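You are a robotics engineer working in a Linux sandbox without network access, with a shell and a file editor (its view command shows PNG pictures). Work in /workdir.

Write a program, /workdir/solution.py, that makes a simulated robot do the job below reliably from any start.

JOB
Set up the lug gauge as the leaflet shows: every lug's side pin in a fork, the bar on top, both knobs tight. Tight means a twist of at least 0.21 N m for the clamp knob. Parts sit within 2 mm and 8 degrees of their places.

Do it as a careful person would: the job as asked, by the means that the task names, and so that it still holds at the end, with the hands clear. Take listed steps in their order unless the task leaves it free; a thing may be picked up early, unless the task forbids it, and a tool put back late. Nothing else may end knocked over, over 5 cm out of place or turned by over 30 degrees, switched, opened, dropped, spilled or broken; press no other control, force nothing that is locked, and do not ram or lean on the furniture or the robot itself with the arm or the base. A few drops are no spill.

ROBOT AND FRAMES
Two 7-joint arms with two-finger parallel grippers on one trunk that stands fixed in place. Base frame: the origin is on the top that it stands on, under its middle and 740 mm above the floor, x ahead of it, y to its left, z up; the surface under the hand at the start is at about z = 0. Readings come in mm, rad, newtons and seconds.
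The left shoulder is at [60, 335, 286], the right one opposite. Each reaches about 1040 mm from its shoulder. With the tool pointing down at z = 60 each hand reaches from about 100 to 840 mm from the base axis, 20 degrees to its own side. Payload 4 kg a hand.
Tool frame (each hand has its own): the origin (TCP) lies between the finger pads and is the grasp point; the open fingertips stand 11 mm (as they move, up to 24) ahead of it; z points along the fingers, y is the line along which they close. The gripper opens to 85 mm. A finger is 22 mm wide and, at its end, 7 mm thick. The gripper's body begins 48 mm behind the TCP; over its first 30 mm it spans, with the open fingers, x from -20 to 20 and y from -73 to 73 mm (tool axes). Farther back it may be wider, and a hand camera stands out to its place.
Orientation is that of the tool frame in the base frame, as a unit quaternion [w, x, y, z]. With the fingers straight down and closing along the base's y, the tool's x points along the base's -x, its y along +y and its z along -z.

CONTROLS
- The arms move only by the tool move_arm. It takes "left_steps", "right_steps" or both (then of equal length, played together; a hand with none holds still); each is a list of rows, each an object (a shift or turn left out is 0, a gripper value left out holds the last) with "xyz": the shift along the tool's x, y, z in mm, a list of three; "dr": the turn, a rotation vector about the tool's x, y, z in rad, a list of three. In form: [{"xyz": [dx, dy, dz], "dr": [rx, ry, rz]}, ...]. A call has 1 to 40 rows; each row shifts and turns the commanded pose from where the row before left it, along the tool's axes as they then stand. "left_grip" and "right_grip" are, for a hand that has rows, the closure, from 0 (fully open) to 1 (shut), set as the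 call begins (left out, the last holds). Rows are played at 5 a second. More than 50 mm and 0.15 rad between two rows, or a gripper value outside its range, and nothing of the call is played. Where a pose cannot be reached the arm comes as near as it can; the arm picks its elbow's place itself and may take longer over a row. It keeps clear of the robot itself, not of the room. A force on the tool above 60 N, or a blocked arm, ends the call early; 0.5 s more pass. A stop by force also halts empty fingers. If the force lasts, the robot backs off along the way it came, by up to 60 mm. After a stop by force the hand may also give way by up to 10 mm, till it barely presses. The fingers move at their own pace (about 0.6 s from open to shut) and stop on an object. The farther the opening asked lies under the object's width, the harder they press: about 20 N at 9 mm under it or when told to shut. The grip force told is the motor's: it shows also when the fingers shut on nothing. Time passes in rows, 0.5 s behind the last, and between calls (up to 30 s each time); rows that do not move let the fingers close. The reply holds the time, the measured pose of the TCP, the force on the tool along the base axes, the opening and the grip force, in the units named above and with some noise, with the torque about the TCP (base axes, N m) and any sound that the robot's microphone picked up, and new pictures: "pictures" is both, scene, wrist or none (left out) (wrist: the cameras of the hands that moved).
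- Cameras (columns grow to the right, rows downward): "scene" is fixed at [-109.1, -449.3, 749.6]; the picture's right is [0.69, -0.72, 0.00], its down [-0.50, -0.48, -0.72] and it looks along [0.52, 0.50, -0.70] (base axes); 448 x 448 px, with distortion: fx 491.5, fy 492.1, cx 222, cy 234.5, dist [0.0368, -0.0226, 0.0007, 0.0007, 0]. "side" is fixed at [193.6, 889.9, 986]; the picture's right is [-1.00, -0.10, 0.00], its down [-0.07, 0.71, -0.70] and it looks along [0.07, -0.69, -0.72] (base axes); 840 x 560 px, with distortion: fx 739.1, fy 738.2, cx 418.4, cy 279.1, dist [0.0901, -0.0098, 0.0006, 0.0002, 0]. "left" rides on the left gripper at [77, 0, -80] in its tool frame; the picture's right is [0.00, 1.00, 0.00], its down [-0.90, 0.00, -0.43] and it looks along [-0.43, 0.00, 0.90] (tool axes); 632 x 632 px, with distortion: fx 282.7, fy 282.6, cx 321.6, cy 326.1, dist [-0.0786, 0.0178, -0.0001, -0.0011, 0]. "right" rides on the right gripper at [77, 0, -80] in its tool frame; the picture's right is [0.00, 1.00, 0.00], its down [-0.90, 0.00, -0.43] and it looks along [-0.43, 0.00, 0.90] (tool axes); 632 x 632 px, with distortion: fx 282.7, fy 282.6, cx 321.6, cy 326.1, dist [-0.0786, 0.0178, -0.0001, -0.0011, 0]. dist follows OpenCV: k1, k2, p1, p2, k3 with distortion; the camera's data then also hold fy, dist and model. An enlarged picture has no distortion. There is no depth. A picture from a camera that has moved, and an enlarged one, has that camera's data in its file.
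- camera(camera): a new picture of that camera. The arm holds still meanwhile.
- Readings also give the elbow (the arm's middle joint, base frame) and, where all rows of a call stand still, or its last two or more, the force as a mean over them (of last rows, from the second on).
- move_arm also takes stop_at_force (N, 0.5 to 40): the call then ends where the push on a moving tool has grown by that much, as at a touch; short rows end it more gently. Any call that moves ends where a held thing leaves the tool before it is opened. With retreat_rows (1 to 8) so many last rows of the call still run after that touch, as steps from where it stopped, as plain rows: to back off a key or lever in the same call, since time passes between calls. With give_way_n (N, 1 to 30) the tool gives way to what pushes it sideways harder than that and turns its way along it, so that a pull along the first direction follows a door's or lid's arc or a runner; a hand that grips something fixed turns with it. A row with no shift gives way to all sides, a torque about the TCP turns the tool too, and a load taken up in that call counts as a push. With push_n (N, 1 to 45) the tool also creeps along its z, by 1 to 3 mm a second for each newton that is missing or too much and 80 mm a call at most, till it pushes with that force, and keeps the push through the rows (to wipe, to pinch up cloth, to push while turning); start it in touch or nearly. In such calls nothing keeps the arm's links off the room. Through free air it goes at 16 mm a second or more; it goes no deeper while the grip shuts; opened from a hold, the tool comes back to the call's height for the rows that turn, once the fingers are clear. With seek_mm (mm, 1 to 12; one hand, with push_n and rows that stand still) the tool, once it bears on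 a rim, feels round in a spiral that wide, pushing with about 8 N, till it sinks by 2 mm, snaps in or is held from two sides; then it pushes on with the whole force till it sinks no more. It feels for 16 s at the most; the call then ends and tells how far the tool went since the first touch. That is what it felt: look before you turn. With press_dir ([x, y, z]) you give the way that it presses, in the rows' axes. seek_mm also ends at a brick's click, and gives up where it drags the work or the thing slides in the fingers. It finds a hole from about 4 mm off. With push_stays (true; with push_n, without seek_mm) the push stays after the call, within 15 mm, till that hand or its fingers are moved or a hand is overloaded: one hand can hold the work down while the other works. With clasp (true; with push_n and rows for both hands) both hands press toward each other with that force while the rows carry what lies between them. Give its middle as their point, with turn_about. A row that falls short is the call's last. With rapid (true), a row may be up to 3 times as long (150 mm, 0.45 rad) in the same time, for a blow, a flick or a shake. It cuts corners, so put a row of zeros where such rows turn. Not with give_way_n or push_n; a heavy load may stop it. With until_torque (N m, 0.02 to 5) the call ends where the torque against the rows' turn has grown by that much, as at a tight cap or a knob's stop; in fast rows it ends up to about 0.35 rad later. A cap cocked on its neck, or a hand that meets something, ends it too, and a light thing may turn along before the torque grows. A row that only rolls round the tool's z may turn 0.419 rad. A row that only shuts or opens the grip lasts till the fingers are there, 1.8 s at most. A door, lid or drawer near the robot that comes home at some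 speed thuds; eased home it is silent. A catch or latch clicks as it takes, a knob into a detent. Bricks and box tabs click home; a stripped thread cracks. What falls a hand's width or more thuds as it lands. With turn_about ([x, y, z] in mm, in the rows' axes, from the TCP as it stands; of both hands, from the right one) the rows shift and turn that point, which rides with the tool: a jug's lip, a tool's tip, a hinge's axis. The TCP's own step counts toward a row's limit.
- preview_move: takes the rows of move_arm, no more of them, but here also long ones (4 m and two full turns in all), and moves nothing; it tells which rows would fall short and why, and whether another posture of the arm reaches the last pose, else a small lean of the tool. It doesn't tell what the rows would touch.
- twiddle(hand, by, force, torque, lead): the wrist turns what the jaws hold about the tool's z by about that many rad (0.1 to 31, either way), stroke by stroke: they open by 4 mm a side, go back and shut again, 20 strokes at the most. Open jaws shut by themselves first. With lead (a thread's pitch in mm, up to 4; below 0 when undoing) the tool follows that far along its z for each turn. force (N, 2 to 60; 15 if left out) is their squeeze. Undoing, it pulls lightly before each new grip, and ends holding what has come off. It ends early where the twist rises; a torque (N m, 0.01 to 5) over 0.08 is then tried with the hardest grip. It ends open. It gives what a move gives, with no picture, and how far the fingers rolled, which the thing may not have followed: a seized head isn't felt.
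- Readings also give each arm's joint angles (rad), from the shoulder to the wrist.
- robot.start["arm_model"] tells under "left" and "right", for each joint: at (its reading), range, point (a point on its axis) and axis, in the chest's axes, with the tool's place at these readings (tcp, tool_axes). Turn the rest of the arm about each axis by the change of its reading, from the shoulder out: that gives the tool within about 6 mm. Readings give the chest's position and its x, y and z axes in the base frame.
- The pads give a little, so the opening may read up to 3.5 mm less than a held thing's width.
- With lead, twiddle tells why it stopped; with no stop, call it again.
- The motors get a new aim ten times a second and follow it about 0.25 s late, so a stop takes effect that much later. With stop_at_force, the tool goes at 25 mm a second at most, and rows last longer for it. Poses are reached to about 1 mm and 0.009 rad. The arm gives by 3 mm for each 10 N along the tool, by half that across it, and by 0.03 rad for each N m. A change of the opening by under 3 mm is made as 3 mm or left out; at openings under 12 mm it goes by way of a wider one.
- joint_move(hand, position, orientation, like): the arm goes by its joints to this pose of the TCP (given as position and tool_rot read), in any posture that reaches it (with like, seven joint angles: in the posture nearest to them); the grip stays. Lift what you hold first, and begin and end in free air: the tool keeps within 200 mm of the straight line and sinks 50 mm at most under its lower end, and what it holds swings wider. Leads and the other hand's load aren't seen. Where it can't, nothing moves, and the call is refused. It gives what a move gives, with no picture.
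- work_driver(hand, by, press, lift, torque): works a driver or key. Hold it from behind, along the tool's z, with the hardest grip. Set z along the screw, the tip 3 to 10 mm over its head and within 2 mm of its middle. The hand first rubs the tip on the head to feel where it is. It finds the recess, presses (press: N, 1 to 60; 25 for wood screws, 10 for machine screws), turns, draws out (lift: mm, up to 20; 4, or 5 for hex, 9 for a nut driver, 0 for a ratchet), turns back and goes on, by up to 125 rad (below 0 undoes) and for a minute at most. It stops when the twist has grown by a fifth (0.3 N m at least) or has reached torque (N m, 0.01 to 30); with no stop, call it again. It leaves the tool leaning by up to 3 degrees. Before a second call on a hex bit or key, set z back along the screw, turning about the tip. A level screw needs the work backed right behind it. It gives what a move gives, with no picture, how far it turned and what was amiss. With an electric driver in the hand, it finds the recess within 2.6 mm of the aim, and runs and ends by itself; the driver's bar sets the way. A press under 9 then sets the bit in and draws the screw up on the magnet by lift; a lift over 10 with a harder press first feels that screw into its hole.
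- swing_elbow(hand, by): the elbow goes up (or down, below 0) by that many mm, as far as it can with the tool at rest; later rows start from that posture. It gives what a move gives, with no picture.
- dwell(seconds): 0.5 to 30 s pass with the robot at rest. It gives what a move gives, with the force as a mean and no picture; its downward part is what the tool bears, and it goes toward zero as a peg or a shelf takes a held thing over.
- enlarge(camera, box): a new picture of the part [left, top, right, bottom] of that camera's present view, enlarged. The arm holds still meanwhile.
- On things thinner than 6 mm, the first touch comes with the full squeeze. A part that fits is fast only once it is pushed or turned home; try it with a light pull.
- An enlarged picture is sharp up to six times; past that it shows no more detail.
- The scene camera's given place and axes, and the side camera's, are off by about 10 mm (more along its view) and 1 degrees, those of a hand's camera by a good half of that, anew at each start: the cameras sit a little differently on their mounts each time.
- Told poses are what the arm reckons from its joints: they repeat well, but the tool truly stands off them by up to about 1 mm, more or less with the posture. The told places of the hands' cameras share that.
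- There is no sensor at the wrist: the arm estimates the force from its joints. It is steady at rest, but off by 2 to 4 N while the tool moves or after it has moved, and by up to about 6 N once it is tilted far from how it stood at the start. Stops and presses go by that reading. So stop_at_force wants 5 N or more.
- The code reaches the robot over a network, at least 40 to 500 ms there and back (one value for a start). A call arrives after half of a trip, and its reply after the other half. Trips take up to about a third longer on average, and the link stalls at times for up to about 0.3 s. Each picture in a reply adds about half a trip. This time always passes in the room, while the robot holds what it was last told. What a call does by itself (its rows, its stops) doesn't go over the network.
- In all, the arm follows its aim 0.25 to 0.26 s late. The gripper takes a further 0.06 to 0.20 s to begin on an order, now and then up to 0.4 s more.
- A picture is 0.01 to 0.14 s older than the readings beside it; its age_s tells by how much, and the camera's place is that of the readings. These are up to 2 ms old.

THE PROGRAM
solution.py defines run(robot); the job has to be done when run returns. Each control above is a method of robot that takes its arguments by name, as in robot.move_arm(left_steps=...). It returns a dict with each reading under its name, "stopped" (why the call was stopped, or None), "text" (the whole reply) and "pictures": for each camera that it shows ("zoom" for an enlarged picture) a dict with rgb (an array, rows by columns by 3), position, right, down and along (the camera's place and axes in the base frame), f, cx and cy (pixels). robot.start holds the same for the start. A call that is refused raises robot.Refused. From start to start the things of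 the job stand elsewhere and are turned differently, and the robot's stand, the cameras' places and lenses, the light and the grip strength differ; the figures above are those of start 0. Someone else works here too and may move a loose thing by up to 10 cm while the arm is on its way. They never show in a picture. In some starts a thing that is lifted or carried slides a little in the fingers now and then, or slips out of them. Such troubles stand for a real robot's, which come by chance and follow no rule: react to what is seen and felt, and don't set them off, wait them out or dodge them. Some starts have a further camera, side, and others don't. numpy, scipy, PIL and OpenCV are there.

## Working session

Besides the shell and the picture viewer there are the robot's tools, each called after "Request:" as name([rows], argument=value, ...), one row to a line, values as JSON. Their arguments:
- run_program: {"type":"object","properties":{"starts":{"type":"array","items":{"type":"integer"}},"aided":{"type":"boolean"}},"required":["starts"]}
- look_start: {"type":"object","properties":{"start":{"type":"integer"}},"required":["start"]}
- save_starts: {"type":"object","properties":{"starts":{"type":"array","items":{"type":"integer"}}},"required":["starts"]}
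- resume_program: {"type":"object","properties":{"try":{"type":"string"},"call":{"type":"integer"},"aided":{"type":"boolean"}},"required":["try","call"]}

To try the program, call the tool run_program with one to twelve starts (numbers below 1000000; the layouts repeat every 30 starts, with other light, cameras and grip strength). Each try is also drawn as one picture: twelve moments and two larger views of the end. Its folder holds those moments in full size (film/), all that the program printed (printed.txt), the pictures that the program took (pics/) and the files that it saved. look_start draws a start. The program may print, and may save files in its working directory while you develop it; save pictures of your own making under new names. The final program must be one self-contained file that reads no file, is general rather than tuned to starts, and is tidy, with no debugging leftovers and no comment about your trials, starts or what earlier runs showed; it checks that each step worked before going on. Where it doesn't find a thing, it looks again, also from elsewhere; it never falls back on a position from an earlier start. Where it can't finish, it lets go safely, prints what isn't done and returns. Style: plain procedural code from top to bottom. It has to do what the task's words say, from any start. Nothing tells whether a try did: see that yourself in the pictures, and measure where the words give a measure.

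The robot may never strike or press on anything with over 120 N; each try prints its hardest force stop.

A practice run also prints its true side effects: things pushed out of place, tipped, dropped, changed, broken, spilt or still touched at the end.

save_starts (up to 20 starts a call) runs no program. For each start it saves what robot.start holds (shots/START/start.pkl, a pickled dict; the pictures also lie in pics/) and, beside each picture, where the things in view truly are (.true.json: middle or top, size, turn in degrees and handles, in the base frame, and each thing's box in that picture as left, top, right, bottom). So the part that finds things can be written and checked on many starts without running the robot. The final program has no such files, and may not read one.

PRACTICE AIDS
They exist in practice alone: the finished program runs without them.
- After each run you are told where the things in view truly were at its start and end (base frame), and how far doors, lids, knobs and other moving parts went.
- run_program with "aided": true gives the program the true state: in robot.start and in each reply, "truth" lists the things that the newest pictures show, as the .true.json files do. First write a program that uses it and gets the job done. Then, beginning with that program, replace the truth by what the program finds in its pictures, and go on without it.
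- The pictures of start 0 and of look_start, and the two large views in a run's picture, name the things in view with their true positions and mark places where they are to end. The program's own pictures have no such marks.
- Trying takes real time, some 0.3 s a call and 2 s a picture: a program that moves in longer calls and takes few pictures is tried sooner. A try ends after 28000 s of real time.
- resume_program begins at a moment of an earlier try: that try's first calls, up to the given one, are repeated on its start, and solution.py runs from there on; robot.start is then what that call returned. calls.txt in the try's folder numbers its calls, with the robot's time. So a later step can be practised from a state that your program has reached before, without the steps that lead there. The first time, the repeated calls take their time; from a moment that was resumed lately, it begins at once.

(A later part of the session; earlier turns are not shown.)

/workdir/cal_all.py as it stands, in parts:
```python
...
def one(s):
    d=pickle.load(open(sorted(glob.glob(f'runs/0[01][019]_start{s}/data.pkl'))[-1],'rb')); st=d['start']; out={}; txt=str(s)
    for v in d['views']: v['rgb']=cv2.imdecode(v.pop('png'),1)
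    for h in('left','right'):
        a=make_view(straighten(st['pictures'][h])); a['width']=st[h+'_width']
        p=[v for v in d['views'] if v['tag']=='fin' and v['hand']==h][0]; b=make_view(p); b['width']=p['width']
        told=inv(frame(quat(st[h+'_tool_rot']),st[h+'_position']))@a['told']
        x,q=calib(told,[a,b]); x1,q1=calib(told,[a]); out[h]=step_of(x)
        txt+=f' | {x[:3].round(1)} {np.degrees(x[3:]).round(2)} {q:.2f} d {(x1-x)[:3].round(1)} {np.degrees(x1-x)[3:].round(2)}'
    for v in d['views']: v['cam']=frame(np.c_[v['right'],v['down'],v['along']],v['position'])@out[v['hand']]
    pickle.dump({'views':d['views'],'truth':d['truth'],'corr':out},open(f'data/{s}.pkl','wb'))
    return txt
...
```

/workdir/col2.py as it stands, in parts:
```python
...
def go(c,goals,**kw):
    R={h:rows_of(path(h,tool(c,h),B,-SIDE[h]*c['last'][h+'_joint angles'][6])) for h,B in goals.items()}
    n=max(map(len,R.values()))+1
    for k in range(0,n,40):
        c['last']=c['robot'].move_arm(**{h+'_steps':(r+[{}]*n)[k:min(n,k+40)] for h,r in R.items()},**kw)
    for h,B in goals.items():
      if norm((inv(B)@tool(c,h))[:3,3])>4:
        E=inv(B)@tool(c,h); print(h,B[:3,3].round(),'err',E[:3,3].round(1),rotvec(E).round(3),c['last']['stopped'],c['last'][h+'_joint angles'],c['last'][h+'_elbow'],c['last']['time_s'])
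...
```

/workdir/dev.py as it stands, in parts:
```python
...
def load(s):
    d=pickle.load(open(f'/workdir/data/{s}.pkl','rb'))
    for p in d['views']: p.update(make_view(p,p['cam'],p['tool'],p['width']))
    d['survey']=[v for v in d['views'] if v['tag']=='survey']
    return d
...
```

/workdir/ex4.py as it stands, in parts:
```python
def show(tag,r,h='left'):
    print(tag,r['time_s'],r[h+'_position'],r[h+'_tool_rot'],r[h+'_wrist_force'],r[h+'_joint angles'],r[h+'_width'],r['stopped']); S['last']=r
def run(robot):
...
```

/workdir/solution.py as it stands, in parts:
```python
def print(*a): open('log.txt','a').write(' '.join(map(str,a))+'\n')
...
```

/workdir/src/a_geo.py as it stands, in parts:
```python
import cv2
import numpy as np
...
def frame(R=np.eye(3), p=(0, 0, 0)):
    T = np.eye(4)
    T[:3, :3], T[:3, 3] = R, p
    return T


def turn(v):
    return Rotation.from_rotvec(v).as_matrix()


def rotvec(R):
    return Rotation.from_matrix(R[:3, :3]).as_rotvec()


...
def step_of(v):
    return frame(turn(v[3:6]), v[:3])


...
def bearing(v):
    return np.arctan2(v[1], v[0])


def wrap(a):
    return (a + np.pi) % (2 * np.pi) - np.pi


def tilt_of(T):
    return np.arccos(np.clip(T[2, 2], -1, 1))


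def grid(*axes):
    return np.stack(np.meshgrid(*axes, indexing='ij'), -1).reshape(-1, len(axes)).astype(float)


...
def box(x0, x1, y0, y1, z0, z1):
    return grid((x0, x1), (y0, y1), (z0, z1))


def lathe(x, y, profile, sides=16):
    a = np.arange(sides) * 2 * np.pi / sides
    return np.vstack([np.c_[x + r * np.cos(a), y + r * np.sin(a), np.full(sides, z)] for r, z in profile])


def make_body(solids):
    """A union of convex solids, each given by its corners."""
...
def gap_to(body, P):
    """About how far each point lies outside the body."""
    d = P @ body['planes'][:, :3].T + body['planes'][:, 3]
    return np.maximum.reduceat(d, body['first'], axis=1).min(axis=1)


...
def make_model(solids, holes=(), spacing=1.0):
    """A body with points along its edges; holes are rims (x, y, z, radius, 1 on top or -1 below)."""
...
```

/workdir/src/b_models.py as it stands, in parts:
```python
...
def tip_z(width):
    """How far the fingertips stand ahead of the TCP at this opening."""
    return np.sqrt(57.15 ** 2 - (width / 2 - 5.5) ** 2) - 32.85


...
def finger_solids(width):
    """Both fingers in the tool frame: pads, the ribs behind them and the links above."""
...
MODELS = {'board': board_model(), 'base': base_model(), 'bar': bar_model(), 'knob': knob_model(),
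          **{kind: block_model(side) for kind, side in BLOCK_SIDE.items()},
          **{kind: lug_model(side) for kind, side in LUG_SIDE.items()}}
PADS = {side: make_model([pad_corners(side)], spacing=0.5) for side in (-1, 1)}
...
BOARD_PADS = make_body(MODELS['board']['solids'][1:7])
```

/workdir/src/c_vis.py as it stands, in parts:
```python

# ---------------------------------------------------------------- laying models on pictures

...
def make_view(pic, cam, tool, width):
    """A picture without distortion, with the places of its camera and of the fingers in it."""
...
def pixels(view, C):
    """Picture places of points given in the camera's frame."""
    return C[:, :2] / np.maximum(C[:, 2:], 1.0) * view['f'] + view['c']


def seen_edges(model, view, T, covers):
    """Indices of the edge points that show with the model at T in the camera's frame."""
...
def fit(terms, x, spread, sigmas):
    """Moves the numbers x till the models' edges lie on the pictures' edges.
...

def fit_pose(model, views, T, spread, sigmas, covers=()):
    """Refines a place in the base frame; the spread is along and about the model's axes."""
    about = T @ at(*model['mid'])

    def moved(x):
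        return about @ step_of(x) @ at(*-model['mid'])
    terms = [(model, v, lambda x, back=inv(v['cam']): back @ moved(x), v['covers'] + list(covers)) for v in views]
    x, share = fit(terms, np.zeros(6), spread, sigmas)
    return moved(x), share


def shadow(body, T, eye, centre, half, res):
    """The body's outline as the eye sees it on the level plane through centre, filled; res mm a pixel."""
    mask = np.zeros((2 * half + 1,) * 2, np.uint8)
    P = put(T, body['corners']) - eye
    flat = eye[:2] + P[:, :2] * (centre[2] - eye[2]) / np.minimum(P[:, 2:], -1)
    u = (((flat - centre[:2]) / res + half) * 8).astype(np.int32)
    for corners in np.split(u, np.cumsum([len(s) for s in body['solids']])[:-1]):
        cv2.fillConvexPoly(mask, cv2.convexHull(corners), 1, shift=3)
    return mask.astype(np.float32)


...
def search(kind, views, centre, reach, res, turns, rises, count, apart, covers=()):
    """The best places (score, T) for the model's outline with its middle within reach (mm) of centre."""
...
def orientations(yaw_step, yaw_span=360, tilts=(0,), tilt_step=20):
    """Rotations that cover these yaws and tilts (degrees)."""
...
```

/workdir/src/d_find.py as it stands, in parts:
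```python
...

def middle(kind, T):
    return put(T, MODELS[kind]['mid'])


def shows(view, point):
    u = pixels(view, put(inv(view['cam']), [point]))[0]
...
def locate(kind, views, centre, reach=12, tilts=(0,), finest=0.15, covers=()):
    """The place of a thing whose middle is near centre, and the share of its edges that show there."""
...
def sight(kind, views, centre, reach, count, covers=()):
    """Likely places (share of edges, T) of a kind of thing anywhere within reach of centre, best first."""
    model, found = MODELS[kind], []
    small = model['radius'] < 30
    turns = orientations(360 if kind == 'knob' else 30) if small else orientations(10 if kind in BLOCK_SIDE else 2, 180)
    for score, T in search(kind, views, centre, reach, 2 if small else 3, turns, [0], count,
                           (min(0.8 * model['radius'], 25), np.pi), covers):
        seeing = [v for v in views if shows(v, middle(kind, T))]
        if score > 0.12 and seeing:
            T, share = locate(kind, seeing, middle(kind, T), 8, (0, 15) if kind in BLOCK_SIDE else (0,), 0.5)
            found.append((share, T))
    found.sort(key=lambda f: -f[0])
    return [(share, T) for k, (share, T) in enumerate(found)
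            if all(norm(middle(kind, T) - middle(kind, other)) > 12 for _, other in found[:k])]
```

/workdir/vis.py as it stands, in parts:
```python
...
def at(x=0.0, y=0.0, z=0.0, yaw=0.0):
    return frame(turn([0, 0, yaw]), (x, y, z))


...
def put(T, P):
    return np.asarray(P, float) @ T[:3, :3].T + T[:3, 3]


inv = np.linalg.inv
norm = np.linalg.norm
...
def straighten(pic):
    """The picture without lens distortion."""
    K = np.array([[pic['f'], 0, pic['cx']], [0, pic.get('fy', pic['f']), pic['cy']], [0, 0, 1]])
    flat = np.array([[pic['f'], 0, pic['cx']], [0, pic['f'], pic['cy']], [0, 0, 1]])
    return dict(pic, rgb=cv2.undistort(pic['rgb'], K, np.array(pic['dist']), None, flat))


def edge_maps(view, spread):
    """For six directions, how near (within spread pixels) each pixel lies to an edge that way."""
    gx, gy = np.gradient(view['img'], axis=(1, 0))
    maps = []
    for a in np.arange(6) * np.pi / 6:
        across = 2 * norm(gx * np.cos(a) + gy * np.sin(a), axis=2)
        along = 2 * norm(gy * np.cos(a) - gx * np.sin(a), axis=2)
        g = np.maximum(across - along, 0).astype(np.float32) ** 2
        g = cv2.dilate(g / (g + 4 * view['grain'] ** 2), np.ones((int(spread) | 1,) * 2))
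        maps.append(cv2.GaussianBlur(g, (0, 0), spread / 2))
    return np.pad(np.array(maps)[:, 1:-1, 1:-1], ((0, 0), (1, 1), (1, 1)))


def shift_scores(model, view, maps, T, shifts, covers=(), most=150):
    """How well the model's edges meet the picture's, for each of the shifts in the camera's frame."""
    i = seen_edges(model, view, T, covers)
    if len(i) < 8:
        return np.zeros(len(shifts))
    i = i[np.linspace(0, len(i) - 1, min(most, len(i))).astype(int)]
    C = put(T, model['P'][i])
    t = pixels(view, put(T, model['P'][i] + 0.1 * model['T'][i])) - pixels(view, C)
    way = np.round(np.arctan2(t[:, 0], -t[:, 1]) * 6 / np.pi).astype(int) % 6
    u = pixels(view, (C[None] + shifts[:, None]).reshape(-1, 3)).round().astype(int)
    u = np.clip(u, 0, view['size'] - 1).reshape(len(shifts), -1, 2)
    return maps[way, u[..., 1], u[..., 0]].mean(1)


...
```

```bash
cd /workdir && python - <<'E'
s=open('src/c_vis.py').read()
a=s.index('def fit_pose'); b=s.index('def shadow')
s=s[:a]+'''def fit_group(things, views, pivot, spread, sigmas, covers=(), guess=np.zeros(6)):
    """The rigid shift (base frame) that lays things (kind, T) on the views, and the share of their edges found.

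    The spread and the first guess are along and about the pivot's axes.
    """
    back, terms = inv(pivot), []
    for view in views:
        for kind, T in things:
            others = [(MODELS[k], place, 0.0) for k, place in things if place is not T]
            terms.append((MODELS[kind], view, lambda x, A=inv(view['cam']) @ pivot, B=back @ T: A @ step_of(x) @ B,
                          view['covers'] + list(covers) + others))
    x, share = fit(terms, guess, spread, sigmas)
    return pivot @ step_of(x) @ back, share


def fit_pose(kind, views, T, spread, sigmas, covers=()):
    """One thing's refined place; the spread is along and about the base frame's axes."""
    shift, share = fit_group([(kind, T)], views, at(*middle(kind, T)), spread, sigmas, covers)
    return shift @ T, share


'''+s[b:]
open('src/c_vis.py','w').write(s)
s=open('src/d_find.py').read()
s=s.replace("fit_pose(model,","fit_pose(kind,").replace("> 12 for","> 18 for").replace('''def middle(kind, T):
    return put(T, MODELS[kind]['mid'])


''','')
open('src/d_find.py','w').write(s)
s=open('src/b_models.py').read()
s+='''

def middle(kind, T):
    return put(T, MODELS[kind]['mid'])
'''
open('src/b_models.py','w').write(s)
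E
cat > src/e_arm.py <<'E'


# ---------------------------------------------------------------- arms and their cameras

HANDS = {'left': 1, 'right': -1}
TRAVEL_Z = 130.0
FULL_WIDTH = 85.2


class Trouble(Exception):
    """A step did not work."""


def other(hand):
    return 'right' if hand == 'left' else 'left'


def upright(x, y, z, way=0.0):
    """The tool pointing down, with its camera toward the bearing way."""
    return at(x, y, z, way) @ np.diag([1.0, -1, -1, 1])


def tool_of(job, hand):
    w, x, y, z = job['now'][hand + '_tool_rot']
    return frame(Rotation.from_quat([x, y, z, w]).as_matrix(), job['now'][hand + '_position'])


def shoulder(hand):
    return np.array([60.0, 335.0 * HANDS[hand], 286.0])


def reach_of(hand, T):
    """The line from the shoulder to the wrist."""
    return T[:3, 3] - 309.5 * T[:3, 2] - shoulder(hand)


def twist_of(hand, T):
    """How far the camera is turned from facing outward, which is about what the last joint has to give."""
    way = bearing(reach_of(hand, T))
    swing = np.cross(T[:3, 2], [0, 0, -1])
    level = turn(swing / (norm(swing) + 1e-9) * np.arccos(np.clip(-T[2, 2], -1, 1)))
    return wrap(bearing(level @ T[:3, 0]) - way)


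def path(hand, A, B, twist=None):
    """Poses from A to B, a row apart, that keep off the arm's own foot and within the last joint's range."""
    start = twist_of(hand, A)
    if twist is not None:
        start = twist + wrap(start - twist)
    spin = twist_of(hand, B) - start + wrap(bearing(reach_of(hand, B)) - bearing(reach_of(hand, A)))
    lean = rotvec((turn([0, 0, spin]) @ A[:3, :3]).T @ B[:3, :3])
    least = min(norm(reach_of(hand, A)[:2]), norm(reach_of(hand, B)[:2]), 260)
    poses = []
    for t in np.linspace(0, 1, int(max(norm(B[:3, 3] - A[:3, 3]) / 35, (abs(spin) + norm(lean)) / 0.13)) + 2):
        T = frame(turn([0, 0, spin * t]) @ A[:3, :3] @ turn(lean * t), A[:3, 3] + t * (B[:3, 3] - A[:3, 3]))
        out = reach_of(hand, T)[:2]
        T[:2, 3] += out * max(0, least / norm(out) - 1)
        poses.append(T)
    return poses


def route(job, hand, stops, A=None):
    """Poses from where the hand is through the stops."""
    poses = [tool_of(job, hand)]
    twist = -HANDS[hand] * job['now'][hand + '_joint angles'][6]
    for B in stops:
        poses += path(hand, poses[-1], B, twist if len(poses) == 1 else None)[1:]
    return poses


def overhead(A, B):
    """The stops on the way from A to B over everything on the table."""
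    return [at(z=TRAVEL_Z - T[2, 3]) @ T for T in (A, B) if T[2, 3] < TRAVEL_Z - 8] + [B]


def rows_of(poses):
    return [{'xyz': D[:3, 3].tolist(), 'dr': rotvec(D).tolist()} for D in (inv(a) @ b for a, b in zip(poses, poses[1:]))]


def play(job, paths, width=None, **options):
    """Moves the hands through their poses, with the fingers going to width; tells why it stopped, if it did."""
    rows = {hand: rows_of(poses) for hand, poses in paths.items()}
    count = max(map(len, rows.values())) + 1
    if width is not None:
        options.update({hand + '_grip': float(np.clip(1 - width / FULL_WIDTH, 0, 1)) for hand in paths})
    for k in range(0, count, 40):
        steps = {hand + '_steps': (r + [{}] * count)[k:min(count, k + 40)] for hand, r in rows.items()}
        job['now'] = job['robot'].move_arm(**steps, **options)
        if job['now']['stopped']:
            log('STOP', job['now']['stopped'], job['now']['time_s'])  # DBG
            break
    return job['now']['stopped']


def move(job, hand, stops, width=None):
    """Through the stops in free air."""
    stopped = play(job, {hand: route(job, hand, stops)}, width)
    miss = inv(stops[-1]) @ tool_of(job, hand)
    if stopped or norm(miss[:3, 3]) > 6 or norm(rotvec(miss)) > 0.06:
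        log('MISS', ypr(stops[-1]), miss[:3, 3], rotvec(miss), job['now'][hand + '_joint angles'])  # DBG
        raise Trouble(stopped or 'the arm fell short of its aim')


def travel(job, hand, goal, width=None):
    move(job, hand, overhead(tool_of(job, hand), goal), width)


def glide(job, hand, goal, strides, force=10):
    """Straight on to the goal in calls that end the strides (mm) short of it, each mending the last one's error.

    Ends at a touch, and returns how far the tool then lacks.
    """
    way = goal[:3, 3] - tool_of(job, hand)[:3, 3]
    way = np.array([0, 0, -1.0]) if way[2] < -0.95 * norm(way) else goal[:3, 2]
    for short in strides:
        T = tool_of(job, hand)
        ahead = (goal[:3, 3] - T[:3, 3]) @ way - short
        error = inv(T) @ at(*(-way * (ahead + short))) @ goal
        aim = at(*(way * ahead)) @ T @ step_of(0.8 * np.r_[error[:3, 3], rotvec(error)])
        stopped = play(job, {hand: path(hand, T, aim)}, stop_at_force=force)
        e = inv(goal) @ tool_of(job, hand)  # DBG
        log('  glide', short, e[:3, 3], (rotvec(e) * 1000).round(), job['now'][hand + '_wrist_force'])  # DBG
        if stopped:
            break
    return (goal[:3, 3] - tool_of(job, hand)[:3, 3]) @ way


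def fingers(job, hand, width):
    play(job, {hand: [np.eye(4)] * 3}, width)
    return job['now'][hand + '_width']


def raise_elbow(job, hand):
    if abs(job['now'][hand + '_joint angles'][2]) > 0.4:
        job['now'] = job['robot'].swing_elbow(hand=hand, by=200)


def park(job, hand):
    spot = upright(360, 600 * HANDS[hand], 260)
    if norm(tool_of(job, hand)[:3, 3] - spot[:3, 3]) > 20:
        travel(job, hand, spot)


def take_turn(job, hand):
    """Makes room for this hand to work."""
    park(job, other(hand))
    raise_elbow(job, hand)


def told_place(pic):
    return frame(np.c_[pic['right'], pic['down'], pic['along']], pic['position'])


def view_of(job, hand, pic):
    told = told_place(pic)
    return make_view(pic, told @ job['skew'][hand], told @ inv(job['mount'][hand]), job['now'][hand + '_width'])


def enlarged(job, hand, box):
    return view_of(job, hand, job['robot'].enlarge(camera=hand, box=[int(b) for b in box])['pictures']['zoom'])


def picture(job, hand, point, radius):
    """An enlarged view of what lies within radius (mm) of the point."""
    lens = job['robot'].start['pictures'][hand]
    C = put(inv(tool_of(job, hand) @ job['mount'][hand] @ job['skew'][hand]), point)
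    r2 = (C[0] ** 2 + C[1] ** 2) / C[2] ** 2
    u = C[:2] / C[2] * (1 + lens['dist'][0] * r2 + lens['dist'][1] * r2 ** 2) * lens['f'] + [lens['cx'], lens['cy']]
    size = lens['rgb'].shape[0]
    half = int(np.clip(radius * lens['f'] / C[2], size / 12 + 1, size / 2 - 1))
    u = np.clip(u, half, size - half).astype(int)
    return enlarged(job, hand, [u[0] - half, u[1] - half, u[0] + half, u[1] + half])
E
cat > src/f_survey.py <<'E'


# ---------------------------------------------------------------- calibration and survey

def straighten(pic):
    """The picture without lens distortion."""
    def matrix(fy):
        return np.array([[pic['f'], 0, pic['cx']], [0, fy, pic['cy']], [0, 0, 1]])
    rgb = cv2.undistort(pic['rgb'], matrix(pic.get('fy', pic['f'])), np.array(pic['dist']), None, matrix(pic['f']))
    return dict(pic, rgb=rgb)


def edge_maps(view, spread):
    """For six directions, how near (within spread pixels) each pixel lies to an edge that way."""
    gx, gy = np.gradient(view['img'], axis=(1, 0))
    maps = []
    for a in np.arange(6) * np.pi / 6:
        across = norm(gx * np.cos(a) + gy * np.sin(a), axis=2)
        along = norm(gy * np.cos(a) - gx * np.sin(a), axis=2)
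        g = np.maximum(across - along, 0).astype(np.float32) ** 2
        g = cv2.dilate(g / (g + view['grain'] ** 2), np.ones((int(spread) | 1,) * 2))
        maps.append(cv2.GaussianBlur(g, (0, 0), spread / 2))
    return np.pad(np.array(maps)[:, 1:-1, 1:-1], ((0, 0), (1, 1), (1, 1)))


def shift_scores(model, view, T, shifts):
    """How well the model's edges meet the picture's, for each of the shifts in the camera's frame."""
    i = seen_edges(model, view, T, ())
    i = i[np.linspace(0, len(i) - 1, 60).astype(int)]
    C = put(T, model['P'][i])
    t = pixels(view, put(T, model['P'][i] + 0.1 * model['T'][i])) - pixels(view, C)
    way = np.round(np.arctan2(t[:, 0], -t[:, 1]) * 6 / np.pi).astype(int) % 6
    u = pixels(view, (C[None] + shifts[:, None]).reshape(-1, 3)).round().astype(int)
    u = np.clip(u, 0, view['size'] - 1).reshape(len(shifts), -1, 2)
    return edge_maps(view, 0.012 * view['f'])[way, u[..., 1], u[..., 0]].mean(1)


def pad_terms(views, first):
    """Terms that lay the finger pads on the views; x[first:first + 6] moves the camera on its mount."""
    return [(PADS[side], v, lambda x, T=inv(v['cam']) @ v['tool'] @ at(0, side * v['width'] / 2, tip_z(v['width'])):
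             inv(step_of(x[first:first + 6])) @ T, ()) for v in views for side in PADS]


def skew_camera(job, hand, x, views):
    job['skew'][hand] = job['skew'][hand] @ step_of(x)
    for view in views:
        view['cam'] = view['cam'] @ step_of(x)


def calibrate_on_fingers(job):
    """Finds how each hand's camera truly sits, from its own fingers open and nearly shut."""
    start = job['robot'].start
    views = {hand: [view_of(job, hand, straighten(start['pictures'][hand]))] for hand in HANDS}
    play(job, {hand: [np.eye(4)] * 4 for hand in HANDS}, 21)
    shifts = grid(np.arange(-18, 19), np.arange(-18, 19), np.arange(-32, 33, 2))
    spread = [8, 8, 12, 0.012, 0.012, 0.012]
    for hand in HANDS:
        views[hand].append(picture(job, hand, put(tool_of(job, hand), [0, 0, 5]), 32))
        terms = pad_terms(views[hand], 0)
        scores = sum(shift_scores(pad, view, pose(np.zeros(6)), -shifts) for pad, view, pose, _ in terms)
        fits = []
        for _ in range(6):
            best = shifts[scores.argmax()]
            scores[norm(shifts - best, axis=1) < 2.5] = -1
            fits.append(fit(terms, np.r_[best, 0, 0, 0], spread, [0.7, 0.4, 0.25]))
        x, share = fit(terms, max(fits, key=lambda f: f[1])[0], spread, [0.2, 0.12, 0.12])
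        log('fingers', hand, x[:3], np.degrees(x[3:]), share)  # DBG
        skew_camera(job, hand, x, views[hand])
    return views


def calibrate_on_board(job, finger_views, views):
    """Refines the cameras' places together with the board and the base, which lie level."""
    terms = []
    for k, hand in enumerate(HANDS):
        terms += pad_terms(finger_views[hand], 6 * k)
        for view in views[hand]:
            for j, kind in ((12, 'board'), (15, 'base')):
                def pose(x, k=k, j=j, cam=view['cam'], T=job[kind]):
                    return inv(cam @ step_of(x[6 * k:6 * k + 6])) @ T @ at(x[j], x[j + 1], x[18], x[j + 2])
                covers = [(MODELS['base'], job['base'], 0.0)] if kind == 'board' else []
                terms.append((MODELS[kind], view, pose, view['covers'] + covers))
    spread = 2 * [3, 3, 3, 0.02, 0.02, 0.02] + 2 * [5, 5, 0.05] + [3]
    x, share = fit(terms, np.zeros(19), spread, [1.5, 1, 0.6, 0.4, 0.25, 0.15, 0.15])
    log('board cal', x, share)  # DBG
    for k, hand in enumerate(HANDS):
        skew_camera(job, hand, x[6 * k:6 * k + 6], views[hand])
    for j, kind in ((12, 'board'), (15, 'base')):
        job[kind] = job[kind] @ at(x[j], x[j + 1], x[18], x[j + 2])


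def overview(job, round_):
    """Views of the whole table from both hands; each round looks from other places."""
    x, y = [(310, 0), (270, 50), (370, -50), (230, -30)][round_ % 4]
    views = {hand: [] for hand in HANDS}
    for hand in HANDS:
        if tool_of(job, hand)[2, 3] < 250:
            move(job, hand, [at(z=200 - tool_of(job, hand)[2, 3]) @ tool_of(job, hand)])
        raise_elbow(job, hand)
    for station in (500, 290, 80):
        goals = {'left': upright(x, y + station, 320), 'right': upright(x, y + station - 420, 320)}
        play(job, {hand: route(job, hand, [goals[hand]]) for hand in HANDS}, FULL_WIDTH)
        for hand in HANDS:
            size = job['robot'].start['pictures'][hand]['rgb'].shape[0]
            views[hand].append(enlarged(job, hand, [size / 6, 0, size * 5 / 6, size * 2 / 3]))
    return views


def find_level(kind, views, centre, z):
    """The board or the base, lying level with its origin at the height z."""
    turns = orientations(3, 180)
    spread = [5, 5, 1.5, 1e-4, 1e-4, 0.1]
    fits = [fit_pose(kind, views, at(*T[:2, 3], z, bearing(T[:, 0]) + flip), spread, [3, 2, 1.2, 0.7])
            for _, T in search(kind, views, centre, 330, 4, turns, [0], 2, (20, np.pi)) for flip in (0, np.pi)]
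    T, share = max(fits, key=lambda f: f[1])
    log(kind, ypr(T), [round(f[1], 2) for f in fits])  # DBG
    if share < 0.3:
        raise Trouble(f'the {kind} was not found')
    return T


def survey(job, kinds, finger_views=None):
    """Looks over the table for the base and for loose things of these kinds."""
    by_hand = overview(job, job['surveys'])
    job['surveys'] += 1
    views = by_hand['left'] + by_hand['right']
    if finger_views:
        job['board'] = find_level('board', views, (320, 50, 10 + MODELS['board']['mid'][2]), 10)
    level = job['board'][2, 3]
    if not job['placed']:
        job['base'] = find_level('base', views, (*job['board'][:2, 3], level + 32), level + 16)
    if finger_views:
        calibrate_on_board(job, finger_views, by_hand)
    for kind in kinds:
        covers = [(BOARD_PADS, job['board'], 0.0), (MODELS['base'], job['base'], 0.0)] if kind == 'white' else []
        count, z = {'red': (2, 8), 'white': (4, 8), 'bar': (3, 14)}.get(kind, (14, 7))
        found = sight(kind, views, (*job['board'][:2, 3], level + z), 520, count, covers)
        job['loose'][kind] = [T for _, T in found if not is_placed(job, kind, T)]
        log('survey', kind, [(round(q, 2), *middle(kind, T).round()) for q, T in found[:5]])  # DBG


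def is_placed(job, kind, T):
    return any(k == kind and norm(middle(kind, T) - middle(kind, job['base'] @ seat)) < 9 for k, seat in job['placed'])
E
```

```text
(no output)
```

```bash
cd /workdir && sed -i "s/lens = job\['robot'\].start\['pictures'\]\[hand\]/lens = job['lens'][hand]/" src/e_arm.py && sed -i "s/size = job\['robot'\].start\['pictures'\]\[hand\]\['rgb'\].shape\[0\]/size = job['lens'][hand]['rgb'].shape[0]/; /    start = job\['robot'\].start$/d; s/straighten(start\['pictures'\]\[hand\])/straighten(job['lens'][hand])/" src/f_survey.py && sed -i "s/^import cv2$/from functools import lru_cache\n\nimport cv2/" src/a_geo.py && cat > src/g_plan.py <<'E'


# ---------------------------------------------------------------- choosing a grasp

def hold(axis, centre, width, spare, depths, slides, cost=0.0):
    """Two faces to grip: the fingers close along axis, open by spare, and reach past centre by a depth."""
    return {'axis': np.array(axis, float), 'centre': np.array(centre, float), 'width': width,
            'open': width + spare, 'depths': depths, 'slides': slides, 'cost': cost}


LUG_HOLDS = [hold((1, 0, 0), (0, 0, 8), 10, 7, (3.3, 2.2, 5), (0, 2, -2, 5, -5, 8, -8)),
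             hold((0, 1, 0), (14, 0, 1.2), 11, 7, (4, 2, 6), (0, 3, -3, 6, -6), 6.0)]
BLOCK_HOLDS = [hold((0, 1, 0), (0, 0, 6), 49, 12, (3.5, 1), (0, 10, -10, 20, -20, 30, -30))]
HOLDS = {'gold': LUG_HOLDS, 'black': LUG_HOLDS, 'red': BLOCK_HOLDS, 'white': BLOCK_HOLDS,
         'bar': [hold((0, 1, 0), (0, 0, 5), 18, 10, (3, 1), (0, 12, -12))],
         'knob': [hold((np.cos(a), np.sin(a), 0), (0, 0, 10), 28.8, 10, (4, 2), (0,))
                  for a in np.radians(np.arange(15, 180, 30))]}
PITCHES = np.radians([0, 7, -7] + [k * a for a in range(15, 181, 15) for k in (1, -1)])
ROLLS = np.radians([0, 6, -6, 12, -12])
# The table, and the room that the leaflet may take behind the board, in the board's frame.
SURROUNDS = make_body([box(-900, 900, -600, 600, -60, -10),
                       np.array([[x, y, z] for x in (-310, 310) for y, z in ((150, -10), (345, 265), (400, -10))])])


@lru_cache
def gripper(width):
    above = [box(-20, 20, -45, 45, -78, -48), lathe(0, 0, [(45, -78), (45, -200)], 8), box(45, 100, -24, 24, -120, -62)]
    return make_model(finger_solids(width) + above, spacing=3)


def clearance(width, T, obstacles):
    """The least gap (mm, up to 5) between the gripper at T and the obstacles (body, place)."""
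    hand, least = gripper(width), 5.0
    points = put(T, hand['P'])
    for body, place in obstacles:
        P = put(inv(place), points)
        P = P[((P > body['corners'].min(0) - 5) & (P < body['corners'].max(0) + 5)).all(1)]
        if len(P):
            least = min(least, gap_to(body, P).min(), gap_to(hand, put(inv(T) @ place, body['corners'])).min())
    return least


def obstacles_of(job):
    things = [('board', job['board']), ('base', job['base'])]
    things += [(kind, job['base'] @ seat) for kind, seat in job['placed']]
    things += [(kind, T) for kind, found in job['loose'].items() for T in found[:job['missing'][kind]]]
    return [(SURROUNDS, job['board'])] + [(MODELS[kind], T) for kind, T in things]


def strain(hand, T):
    """How awkward this pose of the tool is for the arm; infinite where it is out of reach."""
    reach, twist, lean = reach_of(hand, T), abs(twist_of(hand, T)), np.pi - tilt_of(T)
    if norm(reach) < 250 or norm(reach[:2]) > 712 or twist > 2.75 or lean > 0.96:
        return np.inf
    return max(0, 275 - norm(reach)) / 25 + max(0, norm(reach) - 620) / 30 + 1.5 * max(0, twist - 1.7) + 2 * lean ** 2


def grasps(kind, T):
    """Ways to grip a part that lies at T. The pads undo a roll as they shut, so 'shut' may differ from 'come'."""
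    for way in HOLDS[kind]:
        for y in (way['axis'], -way['axis']):
            level = frame(np.c_[np.cross(y, [0, 0, -1]), y, [0, 0, -1]], way['centre'])
            for pitch, roll in grid(PITCHES, ROLLS):
                shut = level @ step_of([0, 0, 0, 0, pitch, 0])
                come = shut @ step_of([0, 0, 0, roll, 0, 0])
                if (T @ come)[2, 2] > -0.57:
                    continue
                for depth in way['depths']:
                    for slide in way['slides']:
                        back = at(slide, 0, depth - tip_z(way['width']))
                        cost = way['cost'] + 4 * min(abs(pitch), 0.5) + 12 * abs(roll) + 0.1 * abs(slide)
                        cost += 1.2 * (way['depths'][0] - depth if depth <= way['depths'][0] else 0.5)
                        yield {'way': way, 'come': come @ back, 'shut': shut @ back, 'pitch': pitch, 'cost': cost}


def reachable(job, hand, stops):
    poses = route(job, hand, stops)
    rows = rows_of([poses[k] for k in np.unique(np.linspace(0, len(poses) - 1, 40).round().astype(int))])
    reply = job['robot'].preview_move(**{hand + '_steps': rows})
    if 'every row is in reach' not in reply['text']: log('preview', reply['text'][:600])  # DBG
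    return 'every row is in reach' in reply['text']


def plan_carry(job, kind, T, goals, most_pitch=np.pi):
    """The best hand and grasp to take a part from T to one of the goals, or None."""
    obstacles, options, gaps = obstacles_of(job), [], {}
    for n, grasp in enumerate(grasps(kind, T)):
        for hand in HANDS:
            cost = grasp['cost'] + strain(hand, T @ grasp['come']) + 0.7 * (hand != job['hand'])
            if cost < np.inf and abs(grasp['pitch']) <= most_pitch:
                options.append((cost, n, hand, grasp))
    options.sort(key=lambda o: o[0])

    def squeeze(key, width, tool, things):
        if key not in gaps:
            gaps[key] = clearance(width, tool, things)
        return np.inf if gaps[key] < 0.7 else 1.5 * max(0, 2.2 - gaps[key])
    plans = []
    for cost, n, hand, grasp in options:
        if len(plans) > 5 and cost > sorted(p['cost'] for p in plans)[5]:
            break
        ease, k = min((strain(hand, goal @ grasp['shut']), k) for k, goal in enumerate(goals))
        width = grasp['way']['open']
        if ease < np.inf:
            cost += ease + squeeze(n, width, T @ grasp['come'], obstacles + [(MODELS[kind], T)])
            if cost < np.inf:
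                cost += squeeze((n, k), width, goals[k] @ grasp['shut'], obstacles)
            if cost < np.inf:
                plans.append(dict(grasp, cost=cost, hand=hand, goal=goals[k]))
    for plan in sorted(plans, key=lambda p: p['cost'])[:12]:
        hand, pick, drop = plan['hand'], T @ plan['come'], plan['goal'] @ plan['shut']
        take_turn(job, hand)
        if reachable(job, hand, overhead(tool_of(job, hand), pick) + overhead(pick, drop)):
            log('plan', hand, round(plan['cost'], 1), 'pitch', round(np.degrees(plan['pitch'])), 'tcp', plan['come'][:3, 3],  # DBG
                'twist', round(twist_of(hand, pick), 2), round(twist_of(hand, drop), 2), 'span', norm(reach_of(hand, pick)).round())  # DBG
            return plan
    return None
E
cat > src/h_job.py <<'E'


# ---------------------------------------------------------------- the job

def seats():
    """The leaflet's steps in order: each part's kind and its place in the base's frame."""
    blocks = {kind: at(55 * side, -2.5, 0) for kind, side in BLOCK_SIDE.items()}
    steps = list(blocks.items())
    for block, lug in (('red', 'gold'), ('white', 'black')):
        steps += [(lug, blocks[block] @ at(LUG_SIDE[lug] * x, 11.53, 12, -np.pi / 2)) for x in NESTS]
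    return steps + [('bar', at(0, STUD_Y, 23.2))] + [('knob', at(x, STUD_Y, 33.2)) for x in (-STUD_X, STUD_X)]


def close_look(job, kind, centre):
    """Looks at a loose part from two sides; returns its place and the share of its edges found."""
    spans = {hand: norm((centre - shoulder(hand))[:2]) for hand in HANDS}
    hand = min(HANDS, key=lambda h: max(0, 250 - spans[h]) * 6 + spans[h] - 120 * (h == job['hand']))
    take_turn(job, hand)
    big, views = MODELS[kind]['radius'] > 100, []
    for side in (-1, 1):
        spot = upright(*centre[:2], 170 if big else TRAVEL_Z, bearing(centre - shoulder(hand)))
        travel(job, hand, spot @ at(np.clip(spans[hand] - 27, 215, 680) - spans[hand], 55 * side, 0), FULL_WIDTH)
        views.append(picture(job, hand, centre, MODELS[kind]['radius'] + 20))
    covers = [(MODELS['base'], job['base'], 0.0)]
    T, share = locate(kind, views, centre, 18, (0, 15) if kind in BLOCK_SIDE else (0,) if big else (0, 18, 36), covers=covers)
    if share < 0.42 and MODELS[kind]['radius'] < 30:
        T, share = max((T, share), locate(kind, views, centre, 18, range(54, 181, 18), covers=covers), key=lambda f: f[1])
    log('close', kind, hand, ypr(T), round(share, 2))  # DBG
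    dbg('close', views, [(kind, T)])  # DBG
    return T, share


def find_part(job, kind):
    """The place of the next loose part of this kind; it is taken off the list of sightings."""
    for again in range(4):
        if again:
            survey(job, [kind])
        for _ in range(min(len(job['loose'][kind]), job['missing'][kind] + 1)):
            T, share = close_look(job, kind, middle(kind, job['loose'][kind].pop(0)))
            if share > 0.36 and not is_placed(job, kind, T):
                return T
    raise Trouble(f'no {kind} part was found')


def check_hold(job, hand, way):
    if not way['width'] - 4 < job['now'][hand + '_width'] < way['width'] + 1.5:
        raise Trouble('the part is not between the fingers')


def pick(job, kind, T, plan):
    """Grips the part and lifts it; returns its place in the tool's frame."""
    hand, way = plan['hand'], plan['way']
    travel(job, hand, T @ plan['come'] @ at(z=-40), way['open'])
    view = picture(job, hand, middle(kind, T), min(MODELS[kind]['radius'] + 8, 110))
    T0 = T  # DBG
    T, share = fit_pose(kind, [view], T, [1, 1, 0.5, 0.02, 0.02, 0.05], [1, 0.6, 0.3, 0.2, 0.15])
    log('pregrasp', T[:3, 3] - T0[:3, 3], np.degrees(rotvec(T @ inv(T0))), round(share, 2))  # DBG
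    dbg('pre', [view], [(kind, T)])  # DBG
    if share < 0.3:
        raise Trouble('the part is no longer where it was')
    move(job, hand, [T @ plan['come'] @ at(z=-17)])
    if glide(job, hand, T @ plan['come'], (12, 6, 0)) > 2:
        raise Trouble('the fingers met something')
    held = inv(tool_of(job, hand)) @ T
    fingers(job, hand, 0)
    log('grip', job['now'][hand + '_width'], job['now'][hand + '_finger_force'], job['now'][hand + '_wrist_force'])  # DBG
    check_hold(job, hand, way)
    move(job, hand, [at(z=25) @ tool_of(job, hand)])
    axis, centre = held[:3, :3] @ way['axis'], put(held, way['centre'])
    square = turn(np.cross(axis, [0, np.sign(axis[1]), 0])) @ held[:3, :3]
    return frame(square, centre * [1, 0, 1] - square @ way['centre'])


def held_place(kind, view, held, wide):
    """The held part's place in the tool's frame, as the view shows it, and the share of its edges found."""
    T = view['tool'] @ held
    pivot = view['tool'] @ at(*middle(kind, held))
    spread = [2, 0.3, 2, 0.01, 0.15, 0.01]
    guesses = grid([0], [0], (0, -3, 3, 6), [0], (0, -0.2, 0.2), [0]) if wide else [np.zeros(6)]
    shift, _ = max((fit_group([(kind, T)], [view], pivot, spread, [1, 0.6, 0.3], guess=g) for g in guesses), key=lambda f: f[1])
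    last, share = fit_group([(kind, shift @ T)], [view], pivot, spread, [0.25, 0.15, 0.12])
    return inv(view['tool']) @ last @ shift @ T, share


def support_of(job, kind, seat):
    """What a part is lined up by, with places in the base's frame: a lug by its block, the rest by all there is."""
    if kind in LUG_SIDE:
        return [(k, T) for k, T in job['placed'] if k in BLOCK_SIDE and T[0, 3] * seat[0, 3] > 0]
    return [('base', np.eye(4))] + job['placed']


def base_place(job, kind, seat, view, base, covers):
    """The base's place as this view shows it near the seat, and the share of edges found."""
    things = [(k, base @ T) for k, T in support_of(job, kind, seat)]
    shift, share = fit_group(things, [view], at(*(base @ seat)[:3, 3]), [2, 2, 0.7, 0.002, 0.002, 0.02],
                             [1.2, 0.7, 0.4, 0.25, 0.15], covers)
    return shift @ base, share


# Heights (mm) above its seat at which a part is lined up, and the radius that the pictures take in.
HOVERS = {'red': (24, 12), 'white': (24, 12), 'gold': (20, 8), 'black': (20, 8), 'bar': (40, 28), 'knob': (40, 19)}
SIGHTS = {'red': 75, 'white': 75, 'gold': 36, 'black': 36, 'bar': 150, 'knob': 40}


def line_up(job, kind, seat, plan, held):
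    """Brings the held part just over its seat; returns the tool's pose that seats it, and the base's place."""
    hand, base = plan['hand'], job['base']
    turned = inv(base) @ plan['goal']
    turned[:3, 3] = seat[:3, 3]
    for k, lift in enumerate(HOVERS[kind]):
        goal = at(z=lift) @ base @ turned @ inv(held)
        if k:
            move(job, hand, [goal])
        else:
            travel(job, hand, goal)
        check_hold(job, hand, plan['way'])
        view = picture(job, hand, put(base @ seat, [0, 0, lift / 2 + 5]), SIGHTS[kind])
        h0, b0 = held, base  # DBG
        held, share = held_place(kind, view, held, not k)
        base, ground = base_place(job, kind, seat, view, base, [(MODELS[kind], view['tool'] @ held, 1.0)])
        log('hover', lift, 'held', middle(kind, held) - middle(kind, h0), np.degrees(rotvec(held @ inv(h0))), round(share, 2),  # DBG
            'base', (base @ seat - b0 @ seat)[:3, 3], np.degrees(rotvec(base @ inv(b0)))[2].round(2), round(ground, 2), job['now'][hand + '_width'])  # DBG
        dbg('hover', [view], [(kind, view['tool'] @ held)] + [(k, base @ T) for k, T in support_of(job, kind, seat)])  # DBG
        if share < 0.2 or ground < 0.2:
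            raise Trouble('the part or its seat is not as expected')
    return base @ turned @ inv(held), base, held


def is_seated(job, kind, seat, hand, base):
    """Whether a fresh view shows the part in its seat."""
    view = picture(job, hand, middle(kind, base @ seat), SIGHTS[kind])
    base, _ = base_place(job, kind, seat, view, base, [(MODELS[kind], base @ seat, 1.0)])
    T, share = fit_pose(kind, [view], base @ seat, [1.5, 1.5, 1.5, 0.1, 0.1, 0.1], [0.8, 0.5, 0.3, 0.2, 0.15])
    off = inv(base @ seat) @ T
    log('seated', off[:3, 3], np.degrees(rotvec(off)), round(share, 2))  # DBG
    dbg('seated', [view], [(kind, T)])  # DBG
    return share > 0.3 and norm(off[:3, 3]) < 1.4 and norm(rotvec(off)) < 0.08


def place(job, kind, seat, plan, held):
    hand = plan['hand']
    goal, base, held = line_up(job, kind, seat, plan, held)
    low = HOVERS[kind][1]
    if kind == 'knob':
        mark(job, 'knob', plan=plan, goal=goal, base=base, held=held, seat=seat)  # DBG
        raise SystemExit  # DBG
    lack = glide(job, hand, goal, [low - 1, low - 2, low - 3, low - 5, 0])
    log('lack', round(lack, 2))  # DBG
    fingers(job, hand, plan['way']['open'])
    move(job, hand, [tool_of(job, hand) @ at(z=-30)])
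    if not is_seated(job, kind, seat, hand, base):
        job['loose'][kind].insert(0, base @ seat)
        raise Trouble('the part did not go into its seat')


def let_go(job):
    """Opens the working hand a little and lifts it clear."""
    hand = job['hand']
    fingers(job, hand, job['now'][hand + '_width'] + 8)
    play(job, {hand: route(job, hand, [tool_of(job, hand) @ at(z=-30)])})


def set_part(job, kind, seat):
    for attempt in range(4):
        try:
            T = find_part(job, kind)
            turns = {'bar': (0, np.pi), 'knob': np.arange(12) * np.pi / 6}.get(kind, (0,))
            plan = plan_carry(job, kind, T, [job['base'] @ seat @ at(yaw=a) for a in turns])
            if plan is None:
                raise Trouble('no grasp fits')
            place(job, kind, seat, plan, pick(job, kind, T, plan))
            job['placed'].append((kind, seat))
            job['missing'][kind] -= 1
            return
        except Trouble as trouble:
            log('TROUBLE', kind, trouble)  # DBG
            let_go(job)
    raise Trouble(f'a {kind} part could not be set')


def run(robot):
    start = robot.start
    job = {'robot': robot, 'now': start, 'hand': 'left', 'surveys': 0, 'loose': {}, 'placed': [],
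           'lens': {hand: start['pictures'][hand] for hand in HANDS}, 'skew': {hand: np.eye(4) for hand in HANDS},
           'missing': {kind: sum(k == kind for k, _ in seats()) for kind in HOLDS}}
    job['mount'] = {hand: inv(tool_of(job, hand)) @ told_place(job['lens'][hand]) for hand in HANDS}
    survey(job, HOLDS, calibrate_on_fingers(job))
    work(job)


def work(job):
    for kind, seat in seats()[len(job['placed']):]:
        mark(job, 'step')  # DBG
        log('=====', kind, job['now']['time_s'])  # DBG
        set_part(job, kind, seat)
E
python - <<'E'
s=open('/workdir/src/e_arm.py').read()
s=s.replace("    park(job, other(hand))\n","    job['hand'] = hand\n    park(job, other(hand))\n")
open('/workdir/src/e_arm.py','w').write(s)
E
cat > src/z_dev.py <<'E'


import pickle, time, traceback
cv2.setNumThreads(1)
np.set_printoptions(precision=2, suppress=True, linewidth=200)
DEV = {'calls': 0, 'n': 0, 'ims': []}
def log(*a):
    with open('log.txt', 'a') as f: print(*a, file=f)
def ypr(T): return np.r_[T[:3, 3], np.degrees(bearing(T[:, 0])), np.degrees(tilt_of(T))].round(1)
def dbg(name, views, things):
    for v in views:
        im = v['rgb'][..., ::-1].copy()
        for kind, T in things:
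            T = inv(v['cam']) @ T; m = MODELS[kind]; i = seen_edges(m, v, T, v['covers'])
            for u in pixels(v, put(T, m['P'][i])): cv2.circle(im, tuple((u * 16).round().astype(int)), 12, (0, 255, 0), -1, cv2.LINE_AA, 4)
        DEV['n'] += 1
        cv2.imwrite(f"d{DEV['n']:03d}_{name}_{things[0][0]}.jpg", im)
        pickle.dump({'png': cv2.imencode('.png', v['rgb'])[1], 'f': v['f'], 'cx': v['c'][0], 'cy': v['c'][1], 'cam': v['cam'], 'tool': v['tool'], 'width': v['width'], 'things': things},
                    open(f"d{DEV['n']:03d}_{name}_{things[0][0]}.pkl", 'wb'))
def mark(job, name, **more):
    log('mark', name, DEV['calls'], 'd', DEV['n'])
    pickle.dump(({k: v for k, v in job.items() if k != 'robot'}, more), open(f"mark{DEV['calls']}.pkl", 'wb'))
class Counting:
    def __init__(self, robot): self._r = robot
    def __getattr__(self, k):
        a = getattr(self._r, k)
        if k in ('start', 'Refused'): return a
        def call(**kw):
            DEV['calls'] += 1
            return a(**kw)
        return call
_run = run
def run(robot):
    t = time.time()
    try:
        if RESUME:
            job, more = pickle.load(open(RESUME, 'rb')); job['robot'] = Counting(robot); DEV['calls'] = int(RESUME.split('mark')[-1][:-4])
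            (globals().get('experiment') or (lambda job: work(job)))(job, **more)
        else:
            _run(Counting(robot))
    except SystemExit:
        pass
    except Exception:
        log(traceback.format_exc()); print(traceback.format_exc()[-300:])
    log('END', DEV['calls'], 'calls', round(time.time() - t), 's real', round(time.process_time()), 's cpu')
E
cat > build.py <<'E'
import glob,sys,re
# build.py final | dev [markfile [experiment.py]]
src=''.join(open(f).read() for f in sorted(glob.glob('/workdir/src/[a-y]_*.py')))
if sys.argv[1]=='final':
    src=''.join(l for l in src.splitlines(True) if '# DBG' not in l)
else:
    src+=open('/workdir/src/z_dev.py').read()+f"RESUME = {('/workdir/'+sys.argv[2]) if len(sys.argv)>2 else None!r}\n"
    if len(sys.argv)>3: src+=open(sys.argv[3]).read()
compile(src,'solution.py','exec'); open('/workdir/solution.py','w').write(src); print(len(src.splitlines()),'lines')
E
python build.py dev
```

```text
1123 lines
```

Request:
run_program(starts=[3])

```text
start 3: the program ran to its end; ended at 396 s after 266 calls; force stops 0; side effects: gang knob1 is still touched; picture: runs/012_start3/film.png
truly, at the start (base frame, mm): gauge base middle [383.0, -3.0, 42.0], turned -92.0 degrees; plated lug middle [443.0, 171.0, 22.0], turned -23.0 degrees; plated lug middle [315.0, 162.0, 18.0], turned -175.0 degrees; plated lug middle [389.0, 198.0, 22.0], turned 174.0 degrees; nest block middle [278.0, 75.0, 20.0], turned -92.0 degrees; plated lug middle [428.0, -209.0, 22.0], turned -168.0 degrees; plated lug middle [363.0, -207.0, 22.0], turned 158.0 degrees; plated lug middle [308.0, -178.0, 22.0], turned 0.0 degrees; nest block middle [273.0, -74.0, 20.0], turned -92.0 degrees; gauge bar middle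 [470.0, -6.0, 23.0], turned -92.0 degrees; clamp knob middle [347.0, 345.0, 8.0], turned -104.0 degrees; clamp knob middle [307.0, -270.0, 18.0], turned -83.0 degrees; gauge leaflet middle [620.0, -20.0, 133.0], turned -90.0 degrees; gauge kit board middle [358.0, -2.0, 9.0], turned -92.0 degrees
truly, at the end (base frame, mm): gauge base middle [383.0, -3.0, 42.0], turned -92.0 degrees; plated lug middle [384.0, 18.0, 46.0], turned 178.0 degrees; plated lug middle [386.0, 85.0, 46.0], turned 178.0 degrees; plated lug middle [385.0, 51.0, 46.0], turned 178.0 degrees; nest block middle [382.0, 52.0, 36.0], turned -92.0 degrees; plated lug middle [383.0, -24.0, 46.0], turned 179.0 degrees; plated lug middle [382.0, -57.0, 46.0], turned 178.0 degrees; plated lug middle [381.0, -90.0, 46.0], turned 178.0 degrees; nest block middle [379.0, -58.0, 36.0], turned -92.0 degrees; gauge bar middle [392.0, -4.0, 55.0], turned -92.0 degrees; clamp knob middle [347.0, 345.0, 8.0], turned -104.0 degrees; clamp knob middle [396.0, 123.0, 87.0], turned -151.0 degrees; gauge kit board middle [358.0, -2.0, 9.0], turned -92.0 degrees; gauge leaflet middle [620.0, -20.0, 133.0], turned -90.0 degrees; white tray middle [605.0, 530.0, 15.0], turned -90.0 degrees
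```

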